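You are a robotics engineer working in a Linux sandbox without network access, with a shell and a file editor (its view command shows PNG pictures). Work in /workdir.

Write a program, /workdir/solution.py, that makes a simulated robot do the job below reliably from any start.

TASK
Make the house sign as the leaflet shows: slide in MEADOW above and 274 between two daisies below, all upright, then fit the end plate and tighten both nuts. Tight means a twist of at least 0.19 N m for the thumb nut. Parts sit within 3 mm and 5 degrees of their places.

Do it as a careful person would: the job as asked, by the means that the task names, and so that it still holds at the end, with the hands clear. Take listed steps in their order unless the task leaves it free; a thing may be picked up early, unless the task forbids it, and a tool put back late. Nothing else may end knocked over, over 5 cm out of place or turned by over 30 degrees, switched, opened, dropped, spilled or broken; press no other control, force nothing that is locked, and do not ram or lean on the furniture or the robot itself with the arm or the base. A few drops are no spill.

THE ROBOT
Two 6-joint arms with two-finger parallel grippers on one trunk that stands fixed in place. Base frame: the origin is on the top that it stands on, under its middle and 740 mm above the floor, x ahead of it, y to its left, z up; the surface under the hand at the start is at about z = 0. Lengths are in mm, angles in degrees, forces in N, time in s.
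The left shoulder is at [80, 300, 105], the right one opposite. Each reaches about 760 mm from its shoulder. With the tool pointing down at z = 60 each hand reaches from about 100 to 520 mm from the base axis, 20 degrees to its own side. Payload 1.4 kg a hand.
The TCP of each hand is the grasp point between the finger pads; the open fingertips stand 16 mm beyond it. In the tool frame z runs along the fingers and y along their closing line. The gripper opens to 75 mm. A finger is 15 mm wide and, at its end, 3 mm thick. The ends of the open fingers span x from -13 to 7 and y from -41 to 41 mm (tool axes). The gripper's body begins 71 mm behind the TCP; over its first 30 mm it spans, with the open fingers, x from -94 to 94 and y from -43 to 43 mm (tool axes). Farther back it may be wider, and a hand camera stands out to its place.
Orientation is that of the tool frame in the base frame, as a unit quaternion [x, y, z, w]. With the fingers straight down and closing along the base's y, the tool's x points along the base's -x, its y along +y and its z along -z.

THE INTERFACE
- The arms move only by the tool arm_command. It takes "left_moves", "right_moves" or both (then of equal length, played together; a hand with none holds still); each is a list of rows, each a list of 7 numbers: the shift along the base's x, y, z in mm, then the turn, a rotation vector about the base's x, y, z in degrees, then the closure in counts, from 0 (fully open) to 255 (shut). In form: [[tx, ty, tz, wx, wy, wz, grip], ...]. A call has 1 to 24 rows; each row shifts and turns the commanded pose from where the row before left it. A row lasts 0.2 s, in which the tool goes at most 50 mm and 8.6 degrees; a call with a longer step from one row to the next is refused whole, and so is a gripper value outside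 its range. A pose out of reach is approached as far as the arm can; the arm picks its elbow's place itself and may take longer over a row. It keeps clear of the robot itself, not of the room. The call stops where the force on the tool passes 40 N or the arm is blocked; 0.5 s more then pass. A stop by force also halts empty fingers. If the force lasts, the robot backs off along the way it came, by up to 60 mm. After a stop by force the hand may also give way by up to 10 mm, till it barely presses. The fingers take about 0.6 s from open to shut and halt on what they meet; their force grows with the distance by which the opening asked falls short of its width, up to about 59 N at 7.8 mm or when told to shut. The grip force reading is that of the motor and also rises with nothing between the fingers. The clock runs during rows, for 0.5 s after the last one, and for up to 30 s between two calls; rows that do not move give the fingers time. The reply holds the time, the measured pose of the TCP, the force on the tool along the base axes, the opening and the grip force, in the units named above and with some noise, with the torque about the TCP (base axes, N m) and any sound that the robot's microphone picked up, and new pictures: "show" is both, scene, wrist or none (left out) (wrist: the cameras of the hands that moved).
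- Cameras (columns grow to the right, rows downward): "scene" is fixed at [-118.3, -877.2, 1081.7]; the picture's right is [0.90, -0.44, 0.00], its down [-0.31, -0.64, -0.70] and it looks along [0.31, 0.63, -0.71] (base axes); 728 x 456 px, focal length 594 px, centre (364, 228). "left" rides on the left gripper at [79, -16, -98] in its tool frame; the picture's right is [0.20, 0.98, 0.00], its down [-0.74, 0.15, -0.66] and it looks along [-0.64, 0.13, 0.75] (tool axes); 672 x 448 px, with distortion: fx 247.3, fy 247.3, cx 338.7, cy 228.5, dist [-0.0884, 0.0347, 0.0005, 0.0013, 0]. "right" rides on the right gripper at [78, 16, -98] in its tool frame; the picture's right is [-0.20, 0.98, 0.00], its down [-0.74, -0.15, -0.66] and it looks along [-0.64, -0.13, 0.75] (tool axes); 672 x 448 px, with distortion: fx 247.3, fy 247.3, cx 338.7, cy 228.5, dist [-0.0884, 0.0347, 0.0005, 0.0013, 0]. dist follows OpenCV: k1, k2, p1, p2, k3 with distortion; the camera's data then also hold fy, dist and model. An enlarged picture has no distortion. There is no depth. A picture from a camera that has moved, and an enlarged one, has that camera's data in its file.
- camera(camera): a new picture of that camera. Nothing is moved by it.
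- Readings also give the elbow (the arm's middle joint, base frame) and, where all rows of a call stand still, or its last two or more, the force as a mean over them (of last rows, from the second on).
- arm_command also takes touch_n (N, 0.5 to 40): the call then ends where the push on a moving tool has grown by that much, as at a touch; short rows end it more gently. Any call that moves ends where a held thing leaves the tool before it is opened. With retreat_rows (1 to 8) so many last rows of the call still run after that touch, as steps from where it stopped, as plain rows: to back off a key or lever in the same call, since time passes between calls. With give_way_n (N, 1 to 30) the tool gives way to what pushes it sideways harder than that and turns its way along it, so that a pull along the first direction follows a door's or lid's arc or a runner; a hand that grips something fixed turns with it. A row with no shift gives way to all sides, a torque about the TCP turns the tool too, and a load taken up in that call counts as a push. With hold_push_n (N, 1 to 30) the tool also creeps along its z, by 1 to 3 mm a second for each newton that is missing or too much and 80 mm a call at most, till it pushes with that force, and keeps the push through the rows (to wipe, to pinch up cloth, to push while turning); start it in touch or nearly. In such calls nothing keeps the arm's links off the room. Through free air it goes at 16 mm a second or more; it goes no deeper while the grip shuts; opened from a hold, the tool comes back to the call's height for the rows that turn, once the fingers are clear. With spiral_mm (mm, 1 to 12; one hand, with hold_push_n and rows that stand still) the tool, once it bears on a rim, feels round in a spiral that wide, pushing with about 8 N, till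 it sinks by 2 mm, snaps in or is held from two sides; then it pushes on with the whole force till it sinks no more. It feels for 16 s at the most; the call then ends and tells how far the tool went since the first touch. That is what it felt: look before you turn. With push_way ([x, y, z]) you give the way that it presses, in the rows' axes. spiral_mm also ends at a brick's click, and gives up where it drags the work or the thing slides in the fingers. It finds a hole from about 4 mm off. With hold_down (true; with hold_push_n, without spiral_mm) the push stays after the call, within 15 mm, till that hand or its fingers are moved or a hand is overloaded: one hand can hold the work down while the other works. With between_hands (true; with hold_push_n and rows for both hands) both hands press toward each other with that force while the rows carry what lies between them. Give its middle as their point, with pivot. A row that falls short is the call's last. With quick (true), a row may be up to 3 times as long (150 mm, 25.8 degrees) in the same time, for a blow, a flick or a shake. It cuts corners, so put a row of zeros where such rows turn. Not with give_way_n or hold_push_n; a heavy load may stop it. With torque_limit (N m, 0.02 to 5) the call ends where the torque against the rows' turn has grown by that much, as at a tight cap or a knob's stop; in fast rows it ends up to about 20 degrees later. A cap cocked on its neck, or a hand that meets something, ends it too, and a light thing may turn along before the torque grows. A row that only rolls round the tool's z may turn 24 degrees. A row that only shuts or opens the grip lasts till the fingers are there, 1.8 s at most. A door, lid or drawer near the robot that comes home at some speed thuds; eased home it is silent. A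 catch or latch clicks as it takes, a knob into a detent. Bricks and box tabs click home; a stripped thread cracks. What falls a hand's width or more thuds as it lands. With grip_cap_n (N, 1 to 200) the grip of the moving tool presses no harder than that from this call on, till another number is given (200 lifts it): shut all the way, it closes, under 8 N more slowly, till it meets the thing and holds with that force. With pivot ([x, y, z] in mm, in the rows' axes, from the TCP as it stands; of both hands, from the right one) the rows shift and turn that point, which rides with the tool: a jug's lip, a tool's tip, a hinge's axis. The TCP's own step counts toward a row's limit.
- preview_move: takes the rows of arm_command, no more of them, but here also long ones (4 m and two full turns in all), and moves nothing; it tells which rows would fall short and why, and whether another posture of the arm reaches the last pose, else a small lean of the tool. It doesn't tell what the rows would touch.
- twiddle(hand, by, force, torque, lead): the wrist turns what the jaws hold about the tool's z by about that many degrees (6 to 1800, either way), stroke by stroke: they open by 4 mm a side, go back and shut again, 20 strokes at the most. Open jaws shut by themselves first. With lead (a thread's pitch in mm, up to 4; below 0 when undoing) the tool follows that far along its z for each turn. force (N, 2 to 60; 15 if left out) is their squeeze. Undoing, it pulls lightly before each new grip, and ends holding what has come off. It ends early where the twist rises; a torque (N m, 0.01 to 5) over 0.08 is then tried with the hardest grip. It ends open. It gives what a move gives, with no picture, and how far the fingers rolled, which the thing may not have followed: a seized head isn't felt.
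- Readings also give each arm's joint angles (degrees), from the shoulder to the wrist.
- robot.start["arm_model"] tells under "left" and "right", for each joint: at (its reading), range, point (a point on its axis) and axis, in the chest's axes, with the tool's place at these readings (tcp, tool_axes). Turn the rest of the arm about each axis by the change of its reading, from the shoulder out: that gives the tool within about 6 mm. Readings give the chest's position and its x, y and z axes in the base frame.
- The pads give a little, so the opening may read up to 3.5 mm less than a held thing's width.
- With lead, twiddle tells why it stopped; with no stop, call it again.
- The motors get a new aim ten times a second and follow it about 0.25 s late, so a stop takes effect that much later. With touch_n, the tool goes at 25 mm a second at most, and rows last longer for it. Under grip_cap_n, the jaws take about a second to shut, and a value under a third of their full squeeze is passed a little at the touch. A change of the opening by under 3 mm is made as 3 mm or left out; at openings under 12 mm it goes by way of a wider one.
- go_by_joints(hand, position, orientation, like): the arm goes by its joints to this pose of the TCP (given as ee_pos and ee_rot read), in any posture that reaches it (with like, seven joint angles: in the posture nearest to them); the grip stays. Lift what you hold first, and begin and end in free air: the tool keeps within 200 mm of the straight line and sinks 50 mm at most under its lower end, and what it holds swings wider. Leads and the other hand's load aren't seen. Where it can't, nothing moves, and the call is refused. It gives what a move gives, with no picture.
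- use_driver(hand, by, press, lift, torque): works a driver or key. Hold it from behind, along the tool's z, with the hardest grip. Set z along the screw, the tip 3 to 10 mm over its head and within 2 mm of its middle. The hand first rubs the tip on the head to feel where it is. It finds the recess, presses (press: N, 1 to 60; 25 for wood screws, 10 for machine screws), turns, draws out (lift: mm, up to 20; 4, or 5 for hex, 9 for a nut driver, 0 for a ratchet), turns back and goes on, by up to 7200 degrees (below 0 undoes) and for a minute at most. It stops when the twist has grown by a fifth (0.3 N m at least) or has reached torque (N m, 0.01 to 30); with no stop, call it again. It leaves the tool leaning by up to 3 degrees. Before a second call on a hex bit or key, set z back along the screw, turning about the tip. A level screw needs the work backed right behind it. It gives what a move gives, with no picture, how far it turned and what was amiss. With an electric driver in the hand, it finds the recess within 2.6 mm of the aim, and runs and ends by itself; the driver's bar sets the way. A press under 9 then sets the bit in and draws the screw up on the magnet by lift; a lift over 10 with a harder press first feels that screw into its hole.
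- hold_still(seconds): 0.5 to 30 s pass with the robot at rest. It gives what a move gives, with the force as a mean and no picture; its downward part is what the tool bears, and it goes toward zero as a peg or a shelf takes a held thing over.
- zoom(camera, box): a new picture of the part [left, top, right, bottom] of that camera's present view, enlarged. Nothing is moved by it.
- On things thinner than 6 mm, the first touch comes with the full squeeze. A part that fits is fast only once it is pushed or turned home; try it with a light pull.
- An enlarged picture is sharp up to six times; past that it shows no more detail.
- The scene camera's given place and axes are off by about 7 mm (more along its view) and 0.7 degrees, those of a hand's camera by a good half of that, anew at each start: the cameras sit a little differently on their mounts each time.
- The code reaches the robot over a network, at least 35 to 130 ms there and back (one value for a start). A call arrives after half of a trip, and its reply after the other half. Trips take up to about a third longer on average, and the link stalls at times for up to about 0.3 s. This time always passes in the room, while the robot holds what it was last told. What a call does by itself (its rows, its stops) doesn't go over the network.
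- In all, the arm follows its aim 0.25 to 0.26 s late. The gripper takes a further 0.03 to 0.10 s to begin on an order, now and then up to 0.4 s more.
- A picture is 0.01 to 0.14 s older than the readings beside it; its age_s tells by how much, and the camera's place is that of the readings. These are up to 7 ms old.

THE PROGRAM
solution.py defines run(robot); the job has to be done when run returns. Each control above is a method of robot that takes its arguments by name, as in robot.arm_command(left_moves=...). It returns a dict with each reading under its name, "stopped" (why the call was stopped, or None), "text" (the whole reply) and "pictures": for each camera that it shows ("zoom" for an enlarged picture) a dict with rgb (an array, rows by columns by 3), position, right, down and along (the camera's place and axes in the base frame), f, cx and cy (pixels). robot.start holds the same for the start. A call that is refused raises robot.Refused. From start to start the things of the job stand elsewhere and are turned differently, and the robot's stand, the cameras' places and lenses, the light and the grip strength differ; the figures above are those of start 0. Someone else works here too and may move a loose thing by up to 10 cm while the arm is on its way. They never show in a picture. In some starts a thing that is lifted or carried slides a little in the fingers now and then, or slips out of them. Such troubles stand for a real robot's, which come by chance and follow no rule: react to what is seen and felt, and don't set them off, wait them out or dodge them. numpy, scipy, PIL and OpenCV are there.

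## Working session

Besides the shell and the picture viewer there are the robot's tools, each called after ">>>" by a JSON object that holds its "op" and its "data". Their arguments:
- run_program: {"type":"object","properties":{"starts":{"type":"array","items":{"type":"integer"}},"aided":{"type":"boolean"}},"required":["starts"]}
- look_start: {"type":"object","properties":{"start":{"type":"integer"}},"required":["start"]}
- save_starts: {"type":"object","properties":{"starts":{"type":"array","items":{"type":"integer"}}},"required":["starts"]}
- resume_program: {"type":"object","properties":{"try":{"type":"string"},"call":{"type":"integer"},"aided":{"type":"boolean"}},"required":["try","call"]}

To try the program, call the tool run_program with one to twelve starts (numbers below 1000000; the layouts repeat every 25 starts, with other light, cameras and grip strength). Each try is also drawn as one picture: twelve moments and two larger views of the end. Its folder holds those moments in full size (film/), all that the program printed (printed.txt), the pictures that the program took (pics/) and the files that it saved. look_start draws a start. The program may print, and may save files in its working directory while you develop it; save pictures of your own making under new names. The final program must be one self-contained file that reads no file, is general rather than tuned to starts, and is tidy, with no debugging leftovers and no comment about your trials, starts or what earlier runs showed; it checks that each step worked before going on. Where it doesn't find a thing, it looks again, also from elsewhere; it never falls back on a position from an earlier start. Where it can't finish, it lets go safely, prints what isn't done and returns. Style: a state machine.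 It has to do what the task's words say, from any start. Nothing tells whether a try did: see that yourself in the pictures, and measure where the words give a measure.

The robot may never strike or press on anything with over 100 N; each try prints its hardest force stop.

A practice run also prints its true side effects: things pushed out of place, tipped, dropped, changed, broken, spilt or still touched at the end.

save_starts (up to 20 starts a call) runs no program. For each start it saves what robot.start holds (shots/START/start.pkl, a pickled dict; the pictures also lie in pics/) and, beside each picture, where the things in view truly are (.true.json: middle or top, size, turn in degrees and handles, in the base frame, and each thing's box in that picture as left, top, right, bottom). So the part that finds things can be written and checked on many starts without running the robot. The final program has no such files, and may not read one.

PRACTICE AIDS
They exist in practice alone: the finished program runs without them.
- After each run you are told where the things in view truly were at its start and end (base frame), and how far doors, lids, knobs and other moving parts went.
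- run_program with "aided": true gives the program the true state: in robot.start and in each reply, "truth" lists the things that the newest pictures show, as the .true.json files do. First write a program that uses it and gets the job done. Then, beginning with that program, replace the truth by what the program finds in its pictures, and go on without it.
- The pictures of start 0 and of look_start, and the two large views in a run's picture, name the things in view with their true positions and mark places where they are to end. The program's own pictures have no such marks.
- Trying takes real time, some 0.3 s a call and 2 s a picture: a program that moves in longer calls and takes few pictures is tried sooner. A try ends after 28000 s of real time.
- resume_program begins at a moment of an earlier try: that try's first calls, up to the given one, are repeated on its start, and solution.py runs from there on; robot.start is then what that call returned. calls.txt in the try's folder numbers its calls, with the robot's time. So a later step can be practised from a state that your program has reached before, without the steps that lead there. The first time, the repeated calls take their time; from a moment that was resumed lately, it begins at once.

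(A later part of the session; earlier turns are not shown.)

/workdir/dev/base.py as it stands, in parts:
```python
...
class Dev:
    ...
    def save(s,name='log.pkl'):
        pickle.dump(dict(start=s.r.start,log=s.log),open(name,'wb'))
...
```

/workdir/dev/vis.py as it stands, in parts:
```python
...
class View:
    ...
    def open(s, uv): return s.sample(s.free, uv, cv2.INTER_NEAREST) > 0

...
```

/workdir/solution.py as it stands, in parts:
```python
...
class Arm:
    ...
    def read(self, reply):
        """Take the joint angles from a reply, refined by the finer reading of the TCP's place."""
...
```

>>> {"op": "run_program", "data": {"starts": [715,716,717,718,719]}}

```text
start 715: the program ran to its end; ended at 1176 s after 737 calls; force stops 0; side effects: none; picture: runs/067_start715/film.png
truly, at the start (base frame, mm): slate sign frame middle [341.0, 32.0, 19.0], turned -89.0 degrees; letter m tile middle [397.0, -327.0, 4.0], turned 95.0 degrees; letter e tile middle [124.0, 42.0, 4.0], turned 37.0 degrees; letter a tile middle [480.0, 255.0, 4.0], turned -48.0 degrees; letter d tile middle [347.0, -184.0, 4.0], turned 88.0 degrees; letter o tile middle [504.0, 384.0, 4.0], turned -137.0 degrees; letter w tile middle [167.0, -210.0, 4.0], turned 4.0 degrees; daisy tile middle [214.0, 383.0, 4.0], turned -79.0 degrees; number two tile middle [208.0, -88.0, 4.0], turned 5.0 degrees; number seven tile middle [642.0, 318.0, 4.0], turned -75.0 degrees; number four tile middle [581.0, -359.0, 4.0], turned 118.0 degrees; daisy tile middle [318.0, -247.0, 4.0], turned -111.0 degrees; end plate middle [495.0, -6.0, 10.0], turned 0.0 degrees; thumb nut middle [480.0, 154.0, 7.0], turned 29.0 degrees; thumb nut middle [456.0, -142.0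, 7.0], turned -96.0 degrees; number five tile middle [369.0, 330.0, 4.0], turned -94.0 degrees
truly, at the end (base frame, mm): slate sign frame middle [342.0, 33.0, 19.0], turned -88.0 degrees; letter m tile middle [373.0, 122.0, 18.0], turned -89.0 degrees; letter e tile middle [374.0, 87.0, 18.0], turned -89.0 degrees; letter a tile middle [375.0, 52.0, 18.0], turned -89.0 degrees; letter d tile middle [376.0, 17.0, 18.0], turned -89.0 degrees; letter o tile middle [376.0, -18.0, 18.0], turned -89.0 degrees; letter w tile middle [377.0, -52.0, 18.0], turned -89.0 degrees; daisy tile middle [310.0, -51.0, 18.0], turned -89.0 degrees; number two tile middle [308.0, 75.0, 18.0], turned -89.0 degrees; number seven tile middle [309.0, 33.0, 18.0], turned -89.0 degrees; number four tile middle [310.0, -9.0, 18.0], turned -89.0 degrees; daisy tile middle [307.0, 116.0, 18.0], turned -89.0 degrees; end plate middle [344.0, -99.0, 28.0], turned -88.0 degrees; thumb nut middle [278.0, -100.0, 32.0], turned -10.0 degrees; thumb nut middle [412.0, -96.0, 32.0], turned -69.0 degrees; sail picture tile middle [274.0, -567.0, 5.0], turned -85.0 degrees
The sign is assembled and both nuts are tight.

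start 716: the program ran to its end; ended at 1187 s after 772 calls; force stops 0; side effects: none; picture: runs/067_start716/film.png
truly, at the start (base frame, mm): slate sign frame middle [344.0, 139.0, 19.0], turned -91.0 degrees; letter m tile middle [444.0, -74.0, 4.0], turned -140.0 degrees; letter e tile middle [153.0, 165.0, 4.0], turned -131.0 degrees; letter a tile middle [217.0, 379.0, 4.0], turned 59.0 degrees; letter d tile middle [170.0, 53.0, 4.0], turned 33.0 degrees; letter o tile middle [466.0, 432.0, 4.0], turned -170.0 degrees; letter w tile middle [232.0, -131.0, 4.0], turned 169.0 degrees; daisy tile middle [271.0, 548.0, 4.0], turned -87.0 degrees; number two tile middle [497.0, -259.0, 4.0], turned 116.0 degrees; number seven tile middle [380.0, 349.0, 4.0], turned -2.0 degrees; number four tile middle [219.0, -254.0, 4.0], turned -42.0 degrees; daisy tile middle [146.0, -65.0, 4.0], turned -124.0 degrees; end plate middle [478.0, 198.0, 10.0], turned 0.0 degrees; thumb nut middle [467.0, 328.0, 7.0], turned 47.0 degrees; thumb nut middle [498.0, 2.0, 7.0], turned 123.0 degrees; sun picture tile middle [368.0, -417.0, 5.0], turned 2.0 degrees
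truly, at the end (base frame, mm): slate sign frame middle [344.0, 139.0, 19.0], turned -91.0 degrees; letter m tile middle [378.0, 227.0, 18.0], turned -91.0 degrees; letter e tile middle [378.0, 192.0, 18.0], turned -91.0 degrees; letter a tile middle [377.0, 157.0, 18.0], turned -91.0 degrees; letter d tile middle [378.0, 122.0, 18.0], turned -91.0 degrees; letter o tile middle [377.0, 88.0, 18.0], turned -91.0 degrees; letter w tile middle [377.0, 53.0, 18.0], turned -91.0 degrees; daisy tile middle [311.0, 57.0, 18.0], turned -91.0 degrees; number two tile middle [312.0, 182.0, 18.0], turned -91.0 degrees; number seven tile middle [311.0, 141.0, 18.0], turned -91.0 degrees; number four tile middle [311.0, 99.0, 18.0], turned -91.0 degrees; daisy tile middle [312.0, 224.0, 18.0], turned -91.0 degrees; end plate middle [342.0, 8.0, 28.0], turned 90.0 degrees; thumb nut middle [276.0, 9.0, 32.0], turned 82.0 degrees; goldfish picture tile middle [274.0, -511.0, 5.0], turned 177.0 degrees; pennant picture tile middle [274.0, -605.0, 5.0], turned -94.0 degrees
The sign is assembled and both nuts are tight.

start 717: the program ran to its end; ended at 1188 s after 706 calls; force stops 0; side effects: none; picture: runs/067_start717/film.png
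truly, at the start (base frame, mm): slate sign frame middle [331.0, -8.0, 19.0], turned -88.0 degrees; letter m tile middle [175.0, -8.0, 4.0], turned 25.0 degrees; letter e tile middle [153.0, 279.0, 4.0], turned 10.0 degrees; letter a tile middle [413.0, 249.0, 4.0], turned -127.0 degrees; letter d tile middle [338.0, -421.0, 4.0], turned 160.0 degrees; letter o tile middle [296.0, 238.0, 4.0], turned -91.0 degrees; letter w tile middle [262.0, -280.0, 4.0], turned 171.0 degrees; daisy tile middle [599.0, 295.0, 4.0], turned -124.0 degrees; number two tile middle [155.0, -185.0, 4.0], turned -156.0 degrees; number seven tile middle [494.0, 193.0, 4.0], turned -97.0 degrees; number four tile middle [487.0, -408.0, 4.0], turned 180.0 degrees; daisy tile middle [363.0, -312.0, 4.0], turned -4.0 degrees; end plate middle [484.0, 17.0, 10.0], turned 1.0 degrees; thumb nut middle [486.0, 135.0, 7.0], turned -130.0 degrees; thumb nut middle [454.0, -164.0, 7.0], turned -154.0 degrees; number five tile middle [369.0, 330.0, 4.0], turned -94.0 degrees
truly, at the end (base frame, mm): slate sign frame middle [332.0, -8.0, 19.0], turned -88.0 degrees; letter m tile middle [361.0, 82.0, 18.0], turned -88.0 degrees; letter e tile middle [363.0, 47.0, 18.0], turned -88.0 degrees; letter a tile middle [364.0, 12.0, 18.0], turned -88.0 degrees; letter d tile middle [366.0, -23.0, 18.0], turned -88.0 degrees; letter o tile middle [367.0, -57.0, 18.0], turned -88.0 degrees; letter w tile middle [368.0, -92.0, 18.0], turned -88.0 degrees; daisy tile middle [302.0, -92.0, 18.0], turned -88.0 degrees; number two tile middle [297.0, 34.0, 18.0], turned -88.0 degrees; number seven tile middle [299.0, -8.0, 18.0], turned -88.0 degrees; number four tile middle [301.0, -50.0, 18.0], turned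 -88.0 degrees; end plate middle [337.0, -139.0, 28.0], turned -87.0 degrees; thumb nut middle [270.0, -141.0, 32.0], turned -154.0 degrees; thumb nut middle [404.0, -136.0, 32.0], turned -120.0 degrees; sail picture tile middle [274.0, -567.0, 5.0], turned -85.0 degrees; number five tile middle [369.0, 330.0, 4.0], turned -94.0 degrees
The sign is assembled and both nuts are tight.

start 718: the program ran to its end; ended at 1196 s after 758 calls; force stops 0; side effects: none; picture: runs/067_start718/film.png
truly, at the start (base frame, mm): slate sign frame middle [333.0, 82.0, 19.0], turned -88.0 degrees; letter m tile middle [309.0, -172.0, 4.0], turned 117.0 degrees; letter e tile middle [268.0, 461.0, 4.0], turned 109.0 degrees; letter a tile middle [439.0, 288.0, 4.0], turned -95.0 degrees; letter d tile middle [119.0, 21.0, 4.0], turned 76.0 degrees; letter o tile middle [295.0, 348.0, 4.0], turned -37.0 degrees; letter w tile middle [429.0, -258.0, 4.0], turned -73.0 degrees; daisy tile middle [508.0, 504.0, 4.0], turned -111.0 degrees; number two tile middle [135.0, 148.0, 4.0], turned -126.0 degrees; number seven tile middle [552.0, 392.0, 4.0], turned 85.0 degrees; daisy tile middle [542.0, -189.0, 4.0], turned -56.0 degrees; end plate middle [479.0, 110.0, 10.0], turned -3.0 degrees; thumb nut middle [484.0, 224.0, 7.0], turned 137.0 degrees; thumb nut middle [398.0, -114.0, 7.0], turned -85.0 degrees; number five tile middle [369.0, 430.0, 4.0], turned -94.0 degrees; sun picture tile middle [368.0, -467.0, 5.0], turned 2.0 degrees
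truly, at the end (base frame, mm): slate sign frame middle [333.0, 82.0, 19.0], turned -88.0 degrees; letter m tile middle [363.0, 171.0, 18.0], turned -88.0 degrees; letter e tile middle [365.0, 136.0, 18.0], turned -88.0 degrees; letter a tile middle [366.0, 102.0, 18.0], turned -88.0 degrees; letter d tile middle [368.0, 67.0, 18.0], turned -88.0 degrees; letter o tile middle [369.0, 32.0, 18.0], turned -88.0 degrees; letter w tile middle [369.0, -3.0, 18.0], turned -88.0 degrees; daisy tile middle [303.0, -2.0, 18.0], turned -88.0 degrees; number two tile middle [299.0, 123.0, 18.0], turned -88.0 degrees; number seven tile middle [301.0, 82.0, 18.0], turned -88.0 degrees; number four tile middle [302.0, 40.0, 18.0], turned -88.0 degrees; daisy tile middle [297.0, 165.0, 18.0], turned -88.0 degrees; end plate middle [338.0, -50.0, 28.0], turned 92.0 degrees; thumb nut middle [271.0, -52.0, 32.0], turned -130.0 degrees; thumb nut middle [405.0, -47.0, 32.0], turned -4.0 degrees; goldfish picture tile middle [274.0, -561.0, 5.0], turned 177.0 degrees
The sign is assembled and both nuts are tight.

start 719: the program ran to its end; ended at 1148 s after 730 calls; force stops 0; side effects: none; picture: runs/067_start719/film.png
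truly, at the start (base frame, mm): slate sign frame middle [337.0, 324.0, 19.0], turned -89.0 degrees; letter m tile middle [233.0, -109.0, 4.0], turned 141.0 degrees; letter e tile middle [566.0, 607.0, 4.0], turned 0.0 degrees; letter a tile middle [101.0, 534.0, 4.0], turned -11.0 degrees; letter d tile middle [293.0, 42.0, 4.0], turned -84.0 degrees; letter o tile middle [232.0, 589.0, 4.0], turned 85.0 degrees; letter w tile middle [115.0, 133.0, 4.0], turned -145.0 degrees; daisy tile middle [191.0, 401.0, 4.0], turned -144.0 degrees; number two tile middle [152.0, 317.0, 4.0], turned -176.0 degrees; number seven tile middle [509.0, 681.0, 4.0], turned 79.0 degrees; number four tile middle [583.0, 53.0, 4.0], turned 158.0 degrees; daisy tile middle [362.0, -46.0, 4.0], turned 34.0 degrees; end plate middle [479.0, 310.0, 10.0], turned 1.0 degrees; thumb nut middle [495.0, 455.0, 7.0], turned 13.0 degrees; thumb nut middle [472.0, 200.0, 7.0], turned -6.0 degrees; sun picture tile middle [368.0, -267.0, 5.0], turned 2.0 degrees
truly, at the end (base frame, mm): slate sign frame middle [337.0, 324.0, 19.0], turned -89.0 degrees; letter m tile middle [368.0, 413.0, 18.0], turned -89.0 degrees; letter e tile middle [369.0, 378.0, 18.0], turned -89.0 degrees; letter a tile middle [370.0, 343.0, 18.0], turned -89.0 degrees; letter d tile middle [371.0, 309.0, 18.0], turned -89.0 degrees; letter o tile middle [371.0, 274.0, 18.0], turned -89.0 degrees; letter w tile middle [372.0, 239.0, 18.0], turned -89.0 degrees; daisy tile middle [301.0, 408.0, 18.0], turned -89.0 degrees; number two tile middle [302.0, 366.0, 18.0], turned -89.0 degrees; number seven tile middle [304.0, 325.0, 18.0], turned -89.0 degrees; number four tile middle [304.0, 283.0, 18.0], turned -89.0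 degrees; daisy tile middle [306.0, 241.0, 18.0], turned -89.0 degrees; end plate middle [340.0, 192.0, 28.0], turned 91.0 degrees; thumb nut middle [272.0, 192.0, 32.0], turned -64.0 degrees; thumb nut middle [406.0, 195.0, 32.0], turned 141.0 degrees; pennant picture tile middle [274.0, -455.0, 5.0], turned -94.0 degrees
The sign is assembled and both nuts are tight.
```

```bash
cd /workdir; md5sum solution.py
python - <<'E'
from PIL import Image
import glob
S=Image.new('RGB',(1920,640))
for r,d in enumerate(('runs/067_start716','runs/067_start717')):
    fs=sorted(glob.glob(d+'/pics/*.png'))
    for i,f in enumerate([fs[-9],fs[-7],fs[-2],d+'/film/'+sorted(__import__('os').listdir(d+'/film'))[-2]]):
        im=Image.open(f).convert('RGB'); im.thumbnail((480,320)); S.paste(im,(i*480,r*320))
S.save('tmp/end71x.png')
import numpy as np
# end places reported for the ten tries: frame (x, y, turn), then M E A D O W, daisy 2 7 4 daisy
R={710:((218,529,-176),[(309,502),(274,499),(239,497),(204,495),(170,492),(135,490),(301,567),(259,564),(217,562),(176,559),(134,557)]),
711:((337,339,-86),[(363,430),(366,395),(368,360),(371,326),(373,291),(377,256),(298,421),(301,380),(304,338),(307,296),(311,255)]),
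712:((401,136,84),[(359,51),(362,86),(366,121),(369,155),(373,190),(377,225),(425,48),(430,90),(434,131),(438,173),(443,214)]),
713:((333,214,-92),[(368,301),(367,267),(367,232),(365,197),(364,162),(363,127),(302,300),(301,258),(300,216),(298,174),(298,132)]),
714:((342,201,-90),[(375,290),(375,255),(375,220),(375,185),(375,150),(375,116),(309,286),(309,244),(308,203),(308,161),(309,119)]),
715:((342,33,-88.5),[(373,122),(374,87),(375,52),(376,17),(376,-18),(377,-52),(307,116),(308,75),(309,33),(310,-9),(310,-51)]),
716:((344,139,-91),[(378,227),(378,192),(377,157),(378,122),(377,88),(377,53),(312,224),(312,182),(311,141),(311,99),(311,57)]),
717:((332,-8,-88),[(361,82),(363,47),(364,12),(366,-23),(367,-57),(368,-92),(np.nan,np.nan),(297,34),(299,-8),(301,-50),(302,-92)]),
718:((333,82,-88),[(363,171),(365,136),(366,102),(368,67),(369,32),(369,-3),(297,165),(299,123),(301,82),(302,40),(303,-2)]),
719:((337,324,-89),[(368,413),(369,378),(370,343),(371,309),(371,274),(372,239),(301,408),(302,366),(304,325),(304,283),(306,241)])}
want=np.array([(35*(k+.5)-105,33.2) for k in range(6)]+[(42*(k+.5)-105,-33.2) for k in range(5)])
for s,((x,y,a),P) in R.items():
    c,n=np.cos(np.radians(a)),np.sin(np.radians(a)); L=(np.array(P,float)-(x,y))@np.array([[c,-n],[n,c]])
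    print(s,'worst tile offset mm',np.nanmax(np.linalg.norm(L-want,axis=1)).round(1))
E
```

```text
b0a99b95671c5866cf3197833f585959  solution.py
710 worst tile offset mm 2.2
711 worst tile offset mm 2.5
712 worst tile offset mm 2.1
713 worst tile offset mm 2.0
714 worst tile offset mm 2.5
715 worst tile offset mm 1.7
716 worst tile offset mm 2.5
717 worst tile offset mm 2.3
718 worst tile offset mm 1.8
719 worst tile offset mm 2.0
```

View /workdir/tmp/end71x.png

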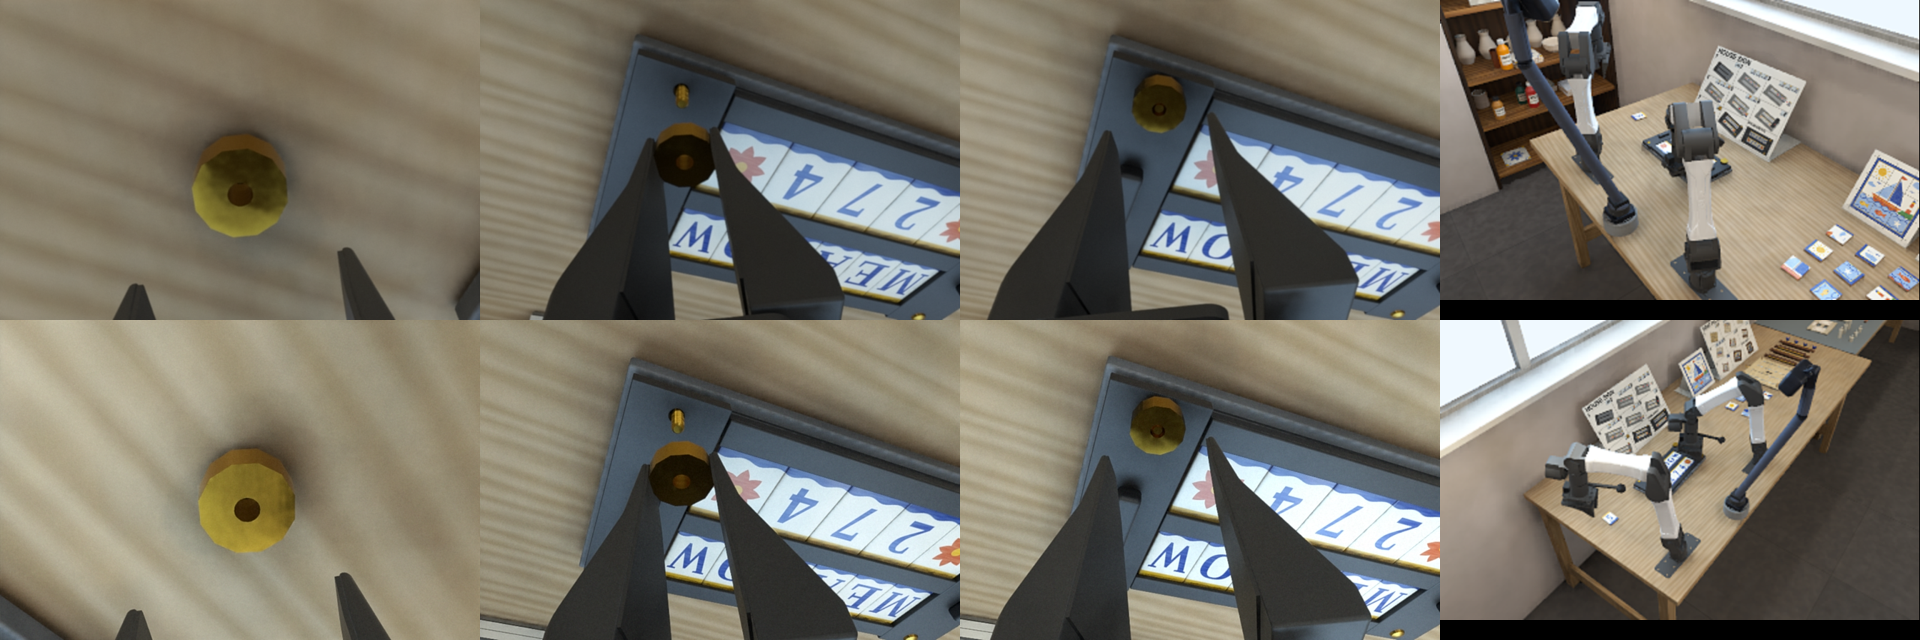

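```bash
cd /workdir; md5sum solution.py tmp/final_066.py; wc -l solution.py; python3 -c "import ast;ast.parse(open('solution.py').read());print('parses')"; grep -nE "open\(|imwrite|\.save\(|truth|pickle|np\.load" solution.py | head; ls -d runs/*start71[0-9]*; ls runs/067_start716 runs/067_start716/film; ls runs/067_start716/pics | grep png | tail -24; cat runs/067_start716/printed.txt | tail -20; tail -60 runs/067_start716/calls.txt | cut -c1-170
```

```text
b0a99b95671c5866cf3197833f585959  solution.py
b0a99b95671c5866cf3197833f585959  tmp/final_066.py
2474 solution.py
parses
runs/066_start710
runs/066_start711
runs/066_start712
runs/066_start713
runs/066_start714
runs/067_start715
runs/067_start716
runs/067_start717
runs/067_start718
runs/067_start719
runs/067_start716:
calls.txt
film
film.png
pics
printed.txt
solution.py

runs/067_start716/film:
00_0s.png
01_24s.png
02_98s.png
03_161s.png
04_232s.png
05_290s.png
06_407s.png
07_503s.png
08_692s.png
09_857s.png
10_1112s.png
11_1187s.png
598_zoom.png
603_zoom.png
604_zoom.png
608_zoom.png
618_zoom.png
627_zoom.png
628_zoom.png
642_zoom.png
643_zoom.png
703_zoom.png
704_zoom.png
714_zoom.png
715_zoom.png
717_zoom.png
727_zoom.png
735_zoom.png
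742_zoom.png
743_zoom.png
751_zoom.png
752_zoom.png
801_zoom.png
802_zoom.png
817_zoom.png
818_zoom.png
The sign is assembled and both nuts are tight.
713 1078.9 s arm_command
714 1082.6 s arm_command
715 1083.6 s arm_command
716 1087.1 s arm_command
717 1088.1 s arm_command
718 1091.8 s arm_command
719 1092.8 s arm_command
720 1096.4 s arm_command
721 1097.4 s arm_command
722 1101.3 s arm_command
723 1102.2 s arm_command
724 1105.9 s arm_command
725 1106.8 s arm_command
726 1110.6 s arm_command
727 1111.5 s arm_command
728 1115.1 s arm_command
729 1116.0 s arm_command
730 1119.8 s arm_command
731 1120.8 s arm_command
732 1124.3 s arm_command
733 1125.3 s arm_command
734 1129.1 s arm_command
735 1130.1 s arm_command
736 1133.6 s arm_command
737 1134.6 s arm_command
738 1138.4 s arm_command
739 1139.4 s arm_command
740 1143.0 s arm_command
741 1143.9 s arm_command
742 1147.7 s arm_command
743 1148.6 s arm_command
744 1152.2 s arm_command
745 1153.1 s arm_command
746 1156.9 s arm_command
747 1157.8 s arm_command
748 1160.7 s arm_command
749 1161.6 s arm_command
750 1163.2 s arm_command
751 1164.6 s go_by_joints
752 1165.9 s arm_command
753 1166.0 s zoom
754 1166.2 s zoom
755 1167.5 s arm_command
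756 1168.7 s arm_command
757 1170.0 s arm_command
758 1171.0 s arm_command
759 1171.7 s arm_command
760 1172.5 s arm_command
761 1173.2 s arm_command
762 1174.0 s arm_command
763 1174.7 s arm_command
764 1175.5 s arm_command
765 1176.4 s arm_command
766 1178.0 s arm_command
767 1180.0 s arm_command
768 1180.1 s zoom
769 1180.3 s zoom
770 1181.1 s arm_command
771 1182.1 s arm_command
772 1186.9 s arm_command
```

```bash
cd /workdir; python3 - <<'E'
from PIL import Image, ImageDraw
d='runs/067_start716/'
fs=['pics/727_zoom.png','pics/735_zoom.png','pics/742_zoom.png','pics/743_zoom.png','pics/801_zoom.png','pics/802_zoom.png','pics/817_zoom.png','pics/818_zoom.png','film/11_1187s.png']
W,H=560,400
im=Image.new('RGB',(3*W,3*H))
for i,f in enumerate(fs):
    a=Image.open(d+f).convert('RGB'); a.thumbnail((W,H))
    ImageDraw.Draw(a).text((4,4),f,fill=(255,0,0))
    im.paste(a,((i%3)*W,(i//3)*H))
im.save('tmp/end716_nuts.png')
print(Image.open(d+'film.png').size, Image.open(d+'film/11_1187s.png').size)
E
```

```text
(1280, 1000) (640, 400)
```

View /workdir/tmp/end716_nuts.png

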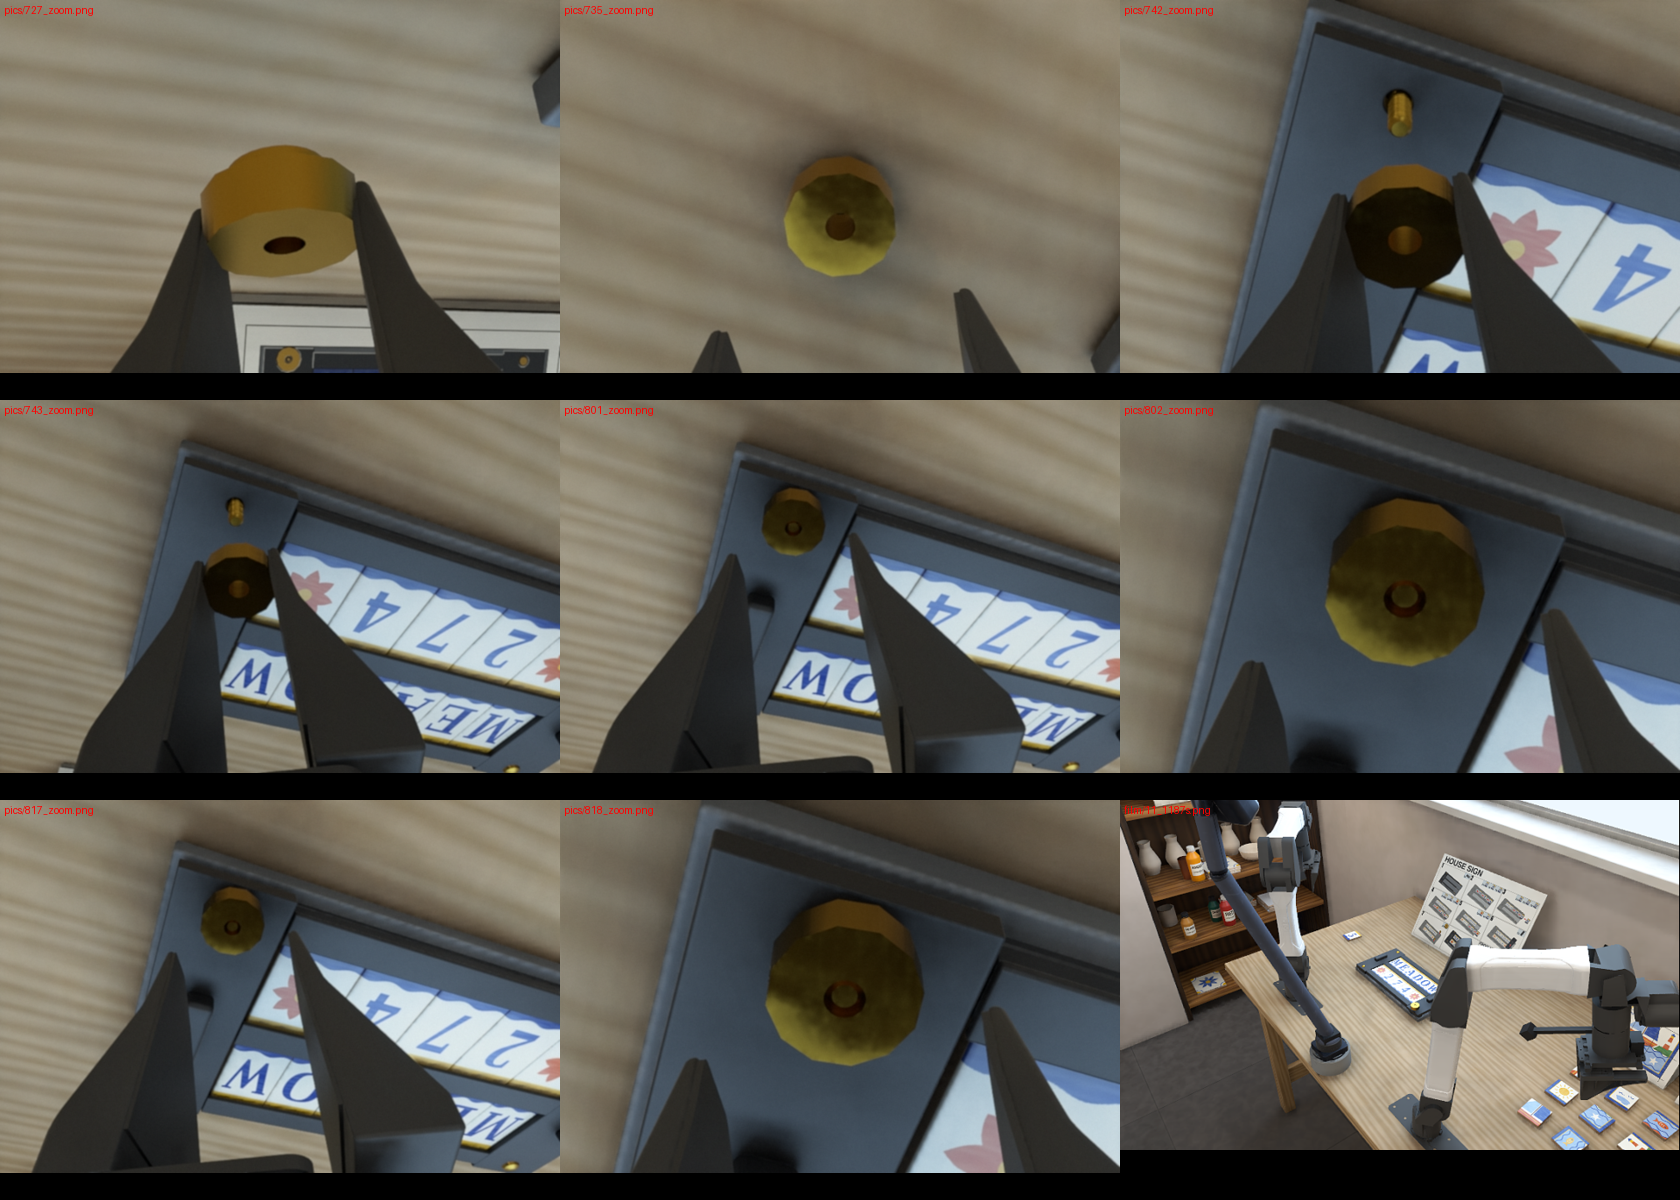

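```bash
cd /workdir; python3 - <<'E'
from PIL import Image, ImageDraw
d='runs/067_start716/'
fs=['pics/642_zoom.png','pics/643_zoom.png','pics/703_zoom.png','pics/704_zoom.png','pics/714_zoom.png','pics/715_zoom.png','pics/717_zoom.png','pics/751_zoom.png','film/10_1112s.png']
W,H=560,380
im=Image.new('RGB',(3*W,3*H))
for i,f in enumerate(fs):
    a=Image.open(d+f).convert('RGB'); a.thumbnail((W,H))
    ImageDraw.Draw(a).text((4,4),f,fill=(255,0,0))
    im.paste(a,((i%3)*W,(i//3)*H))
im.save('tmp/end716_first_nut.png')
E
```

```text
(no output)
```

View /workdir/tmp/end716_first_nut.png

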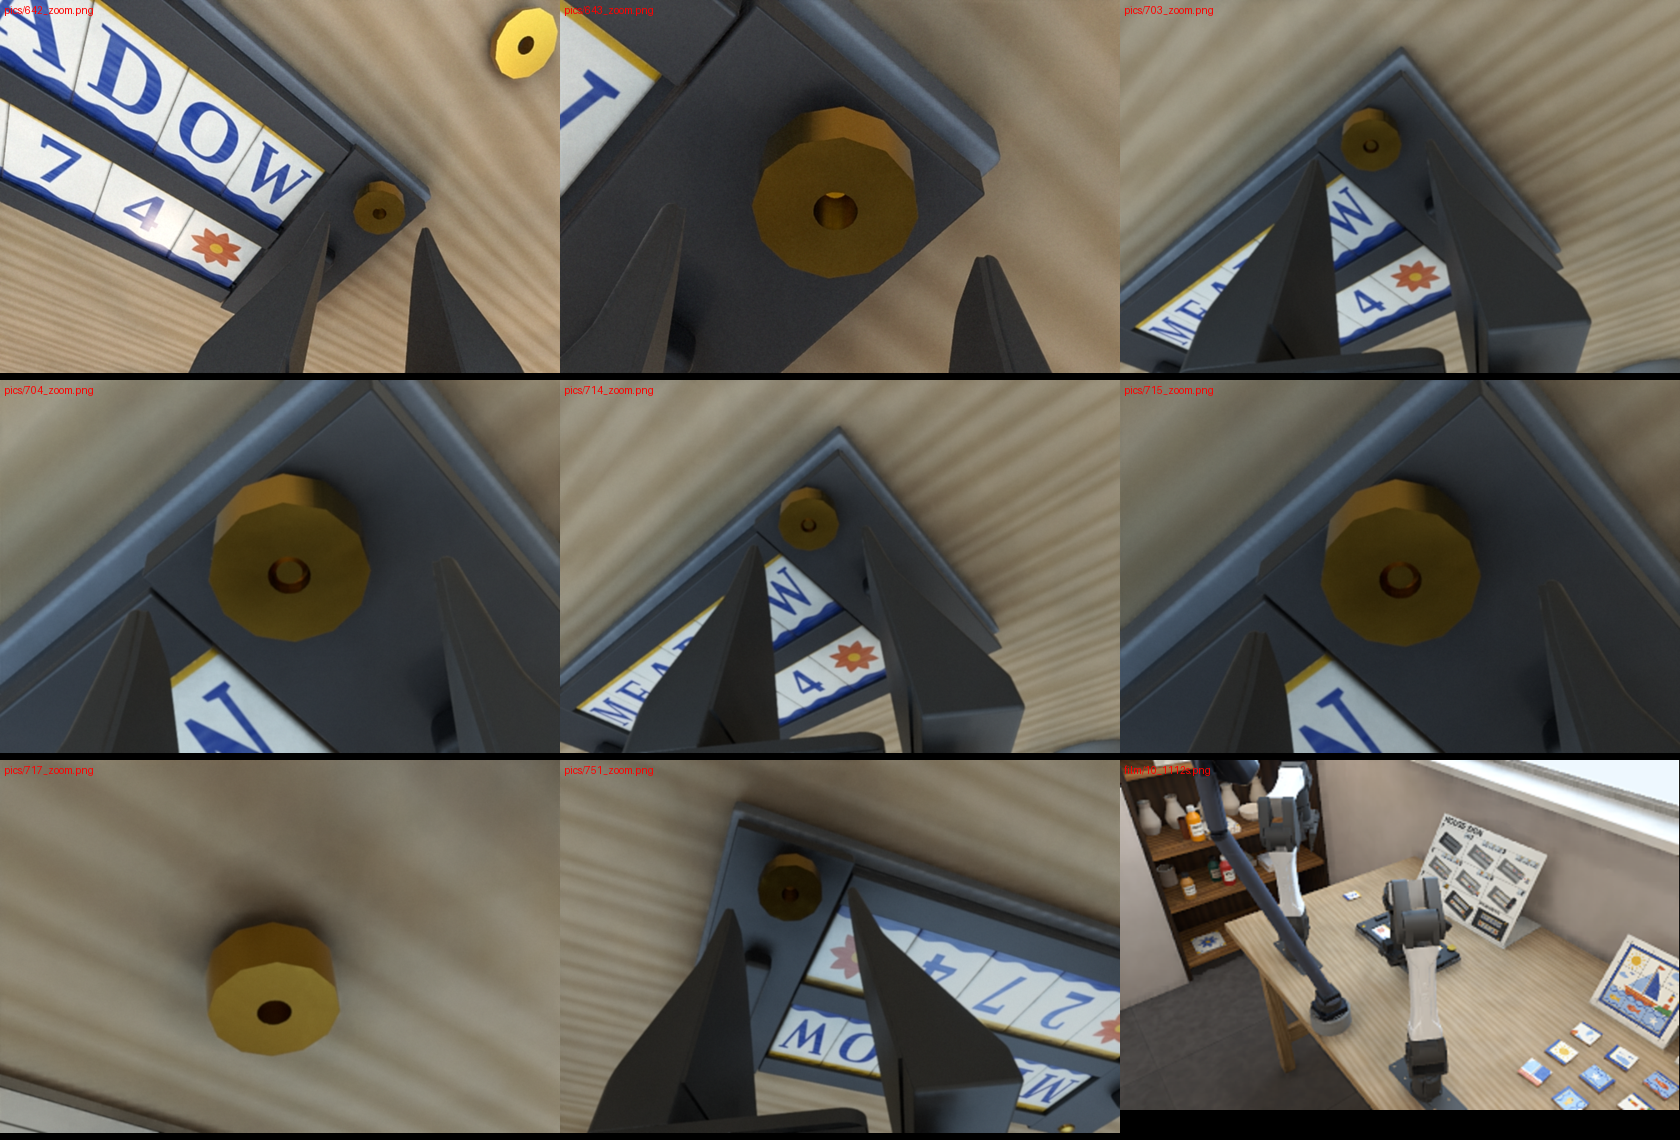

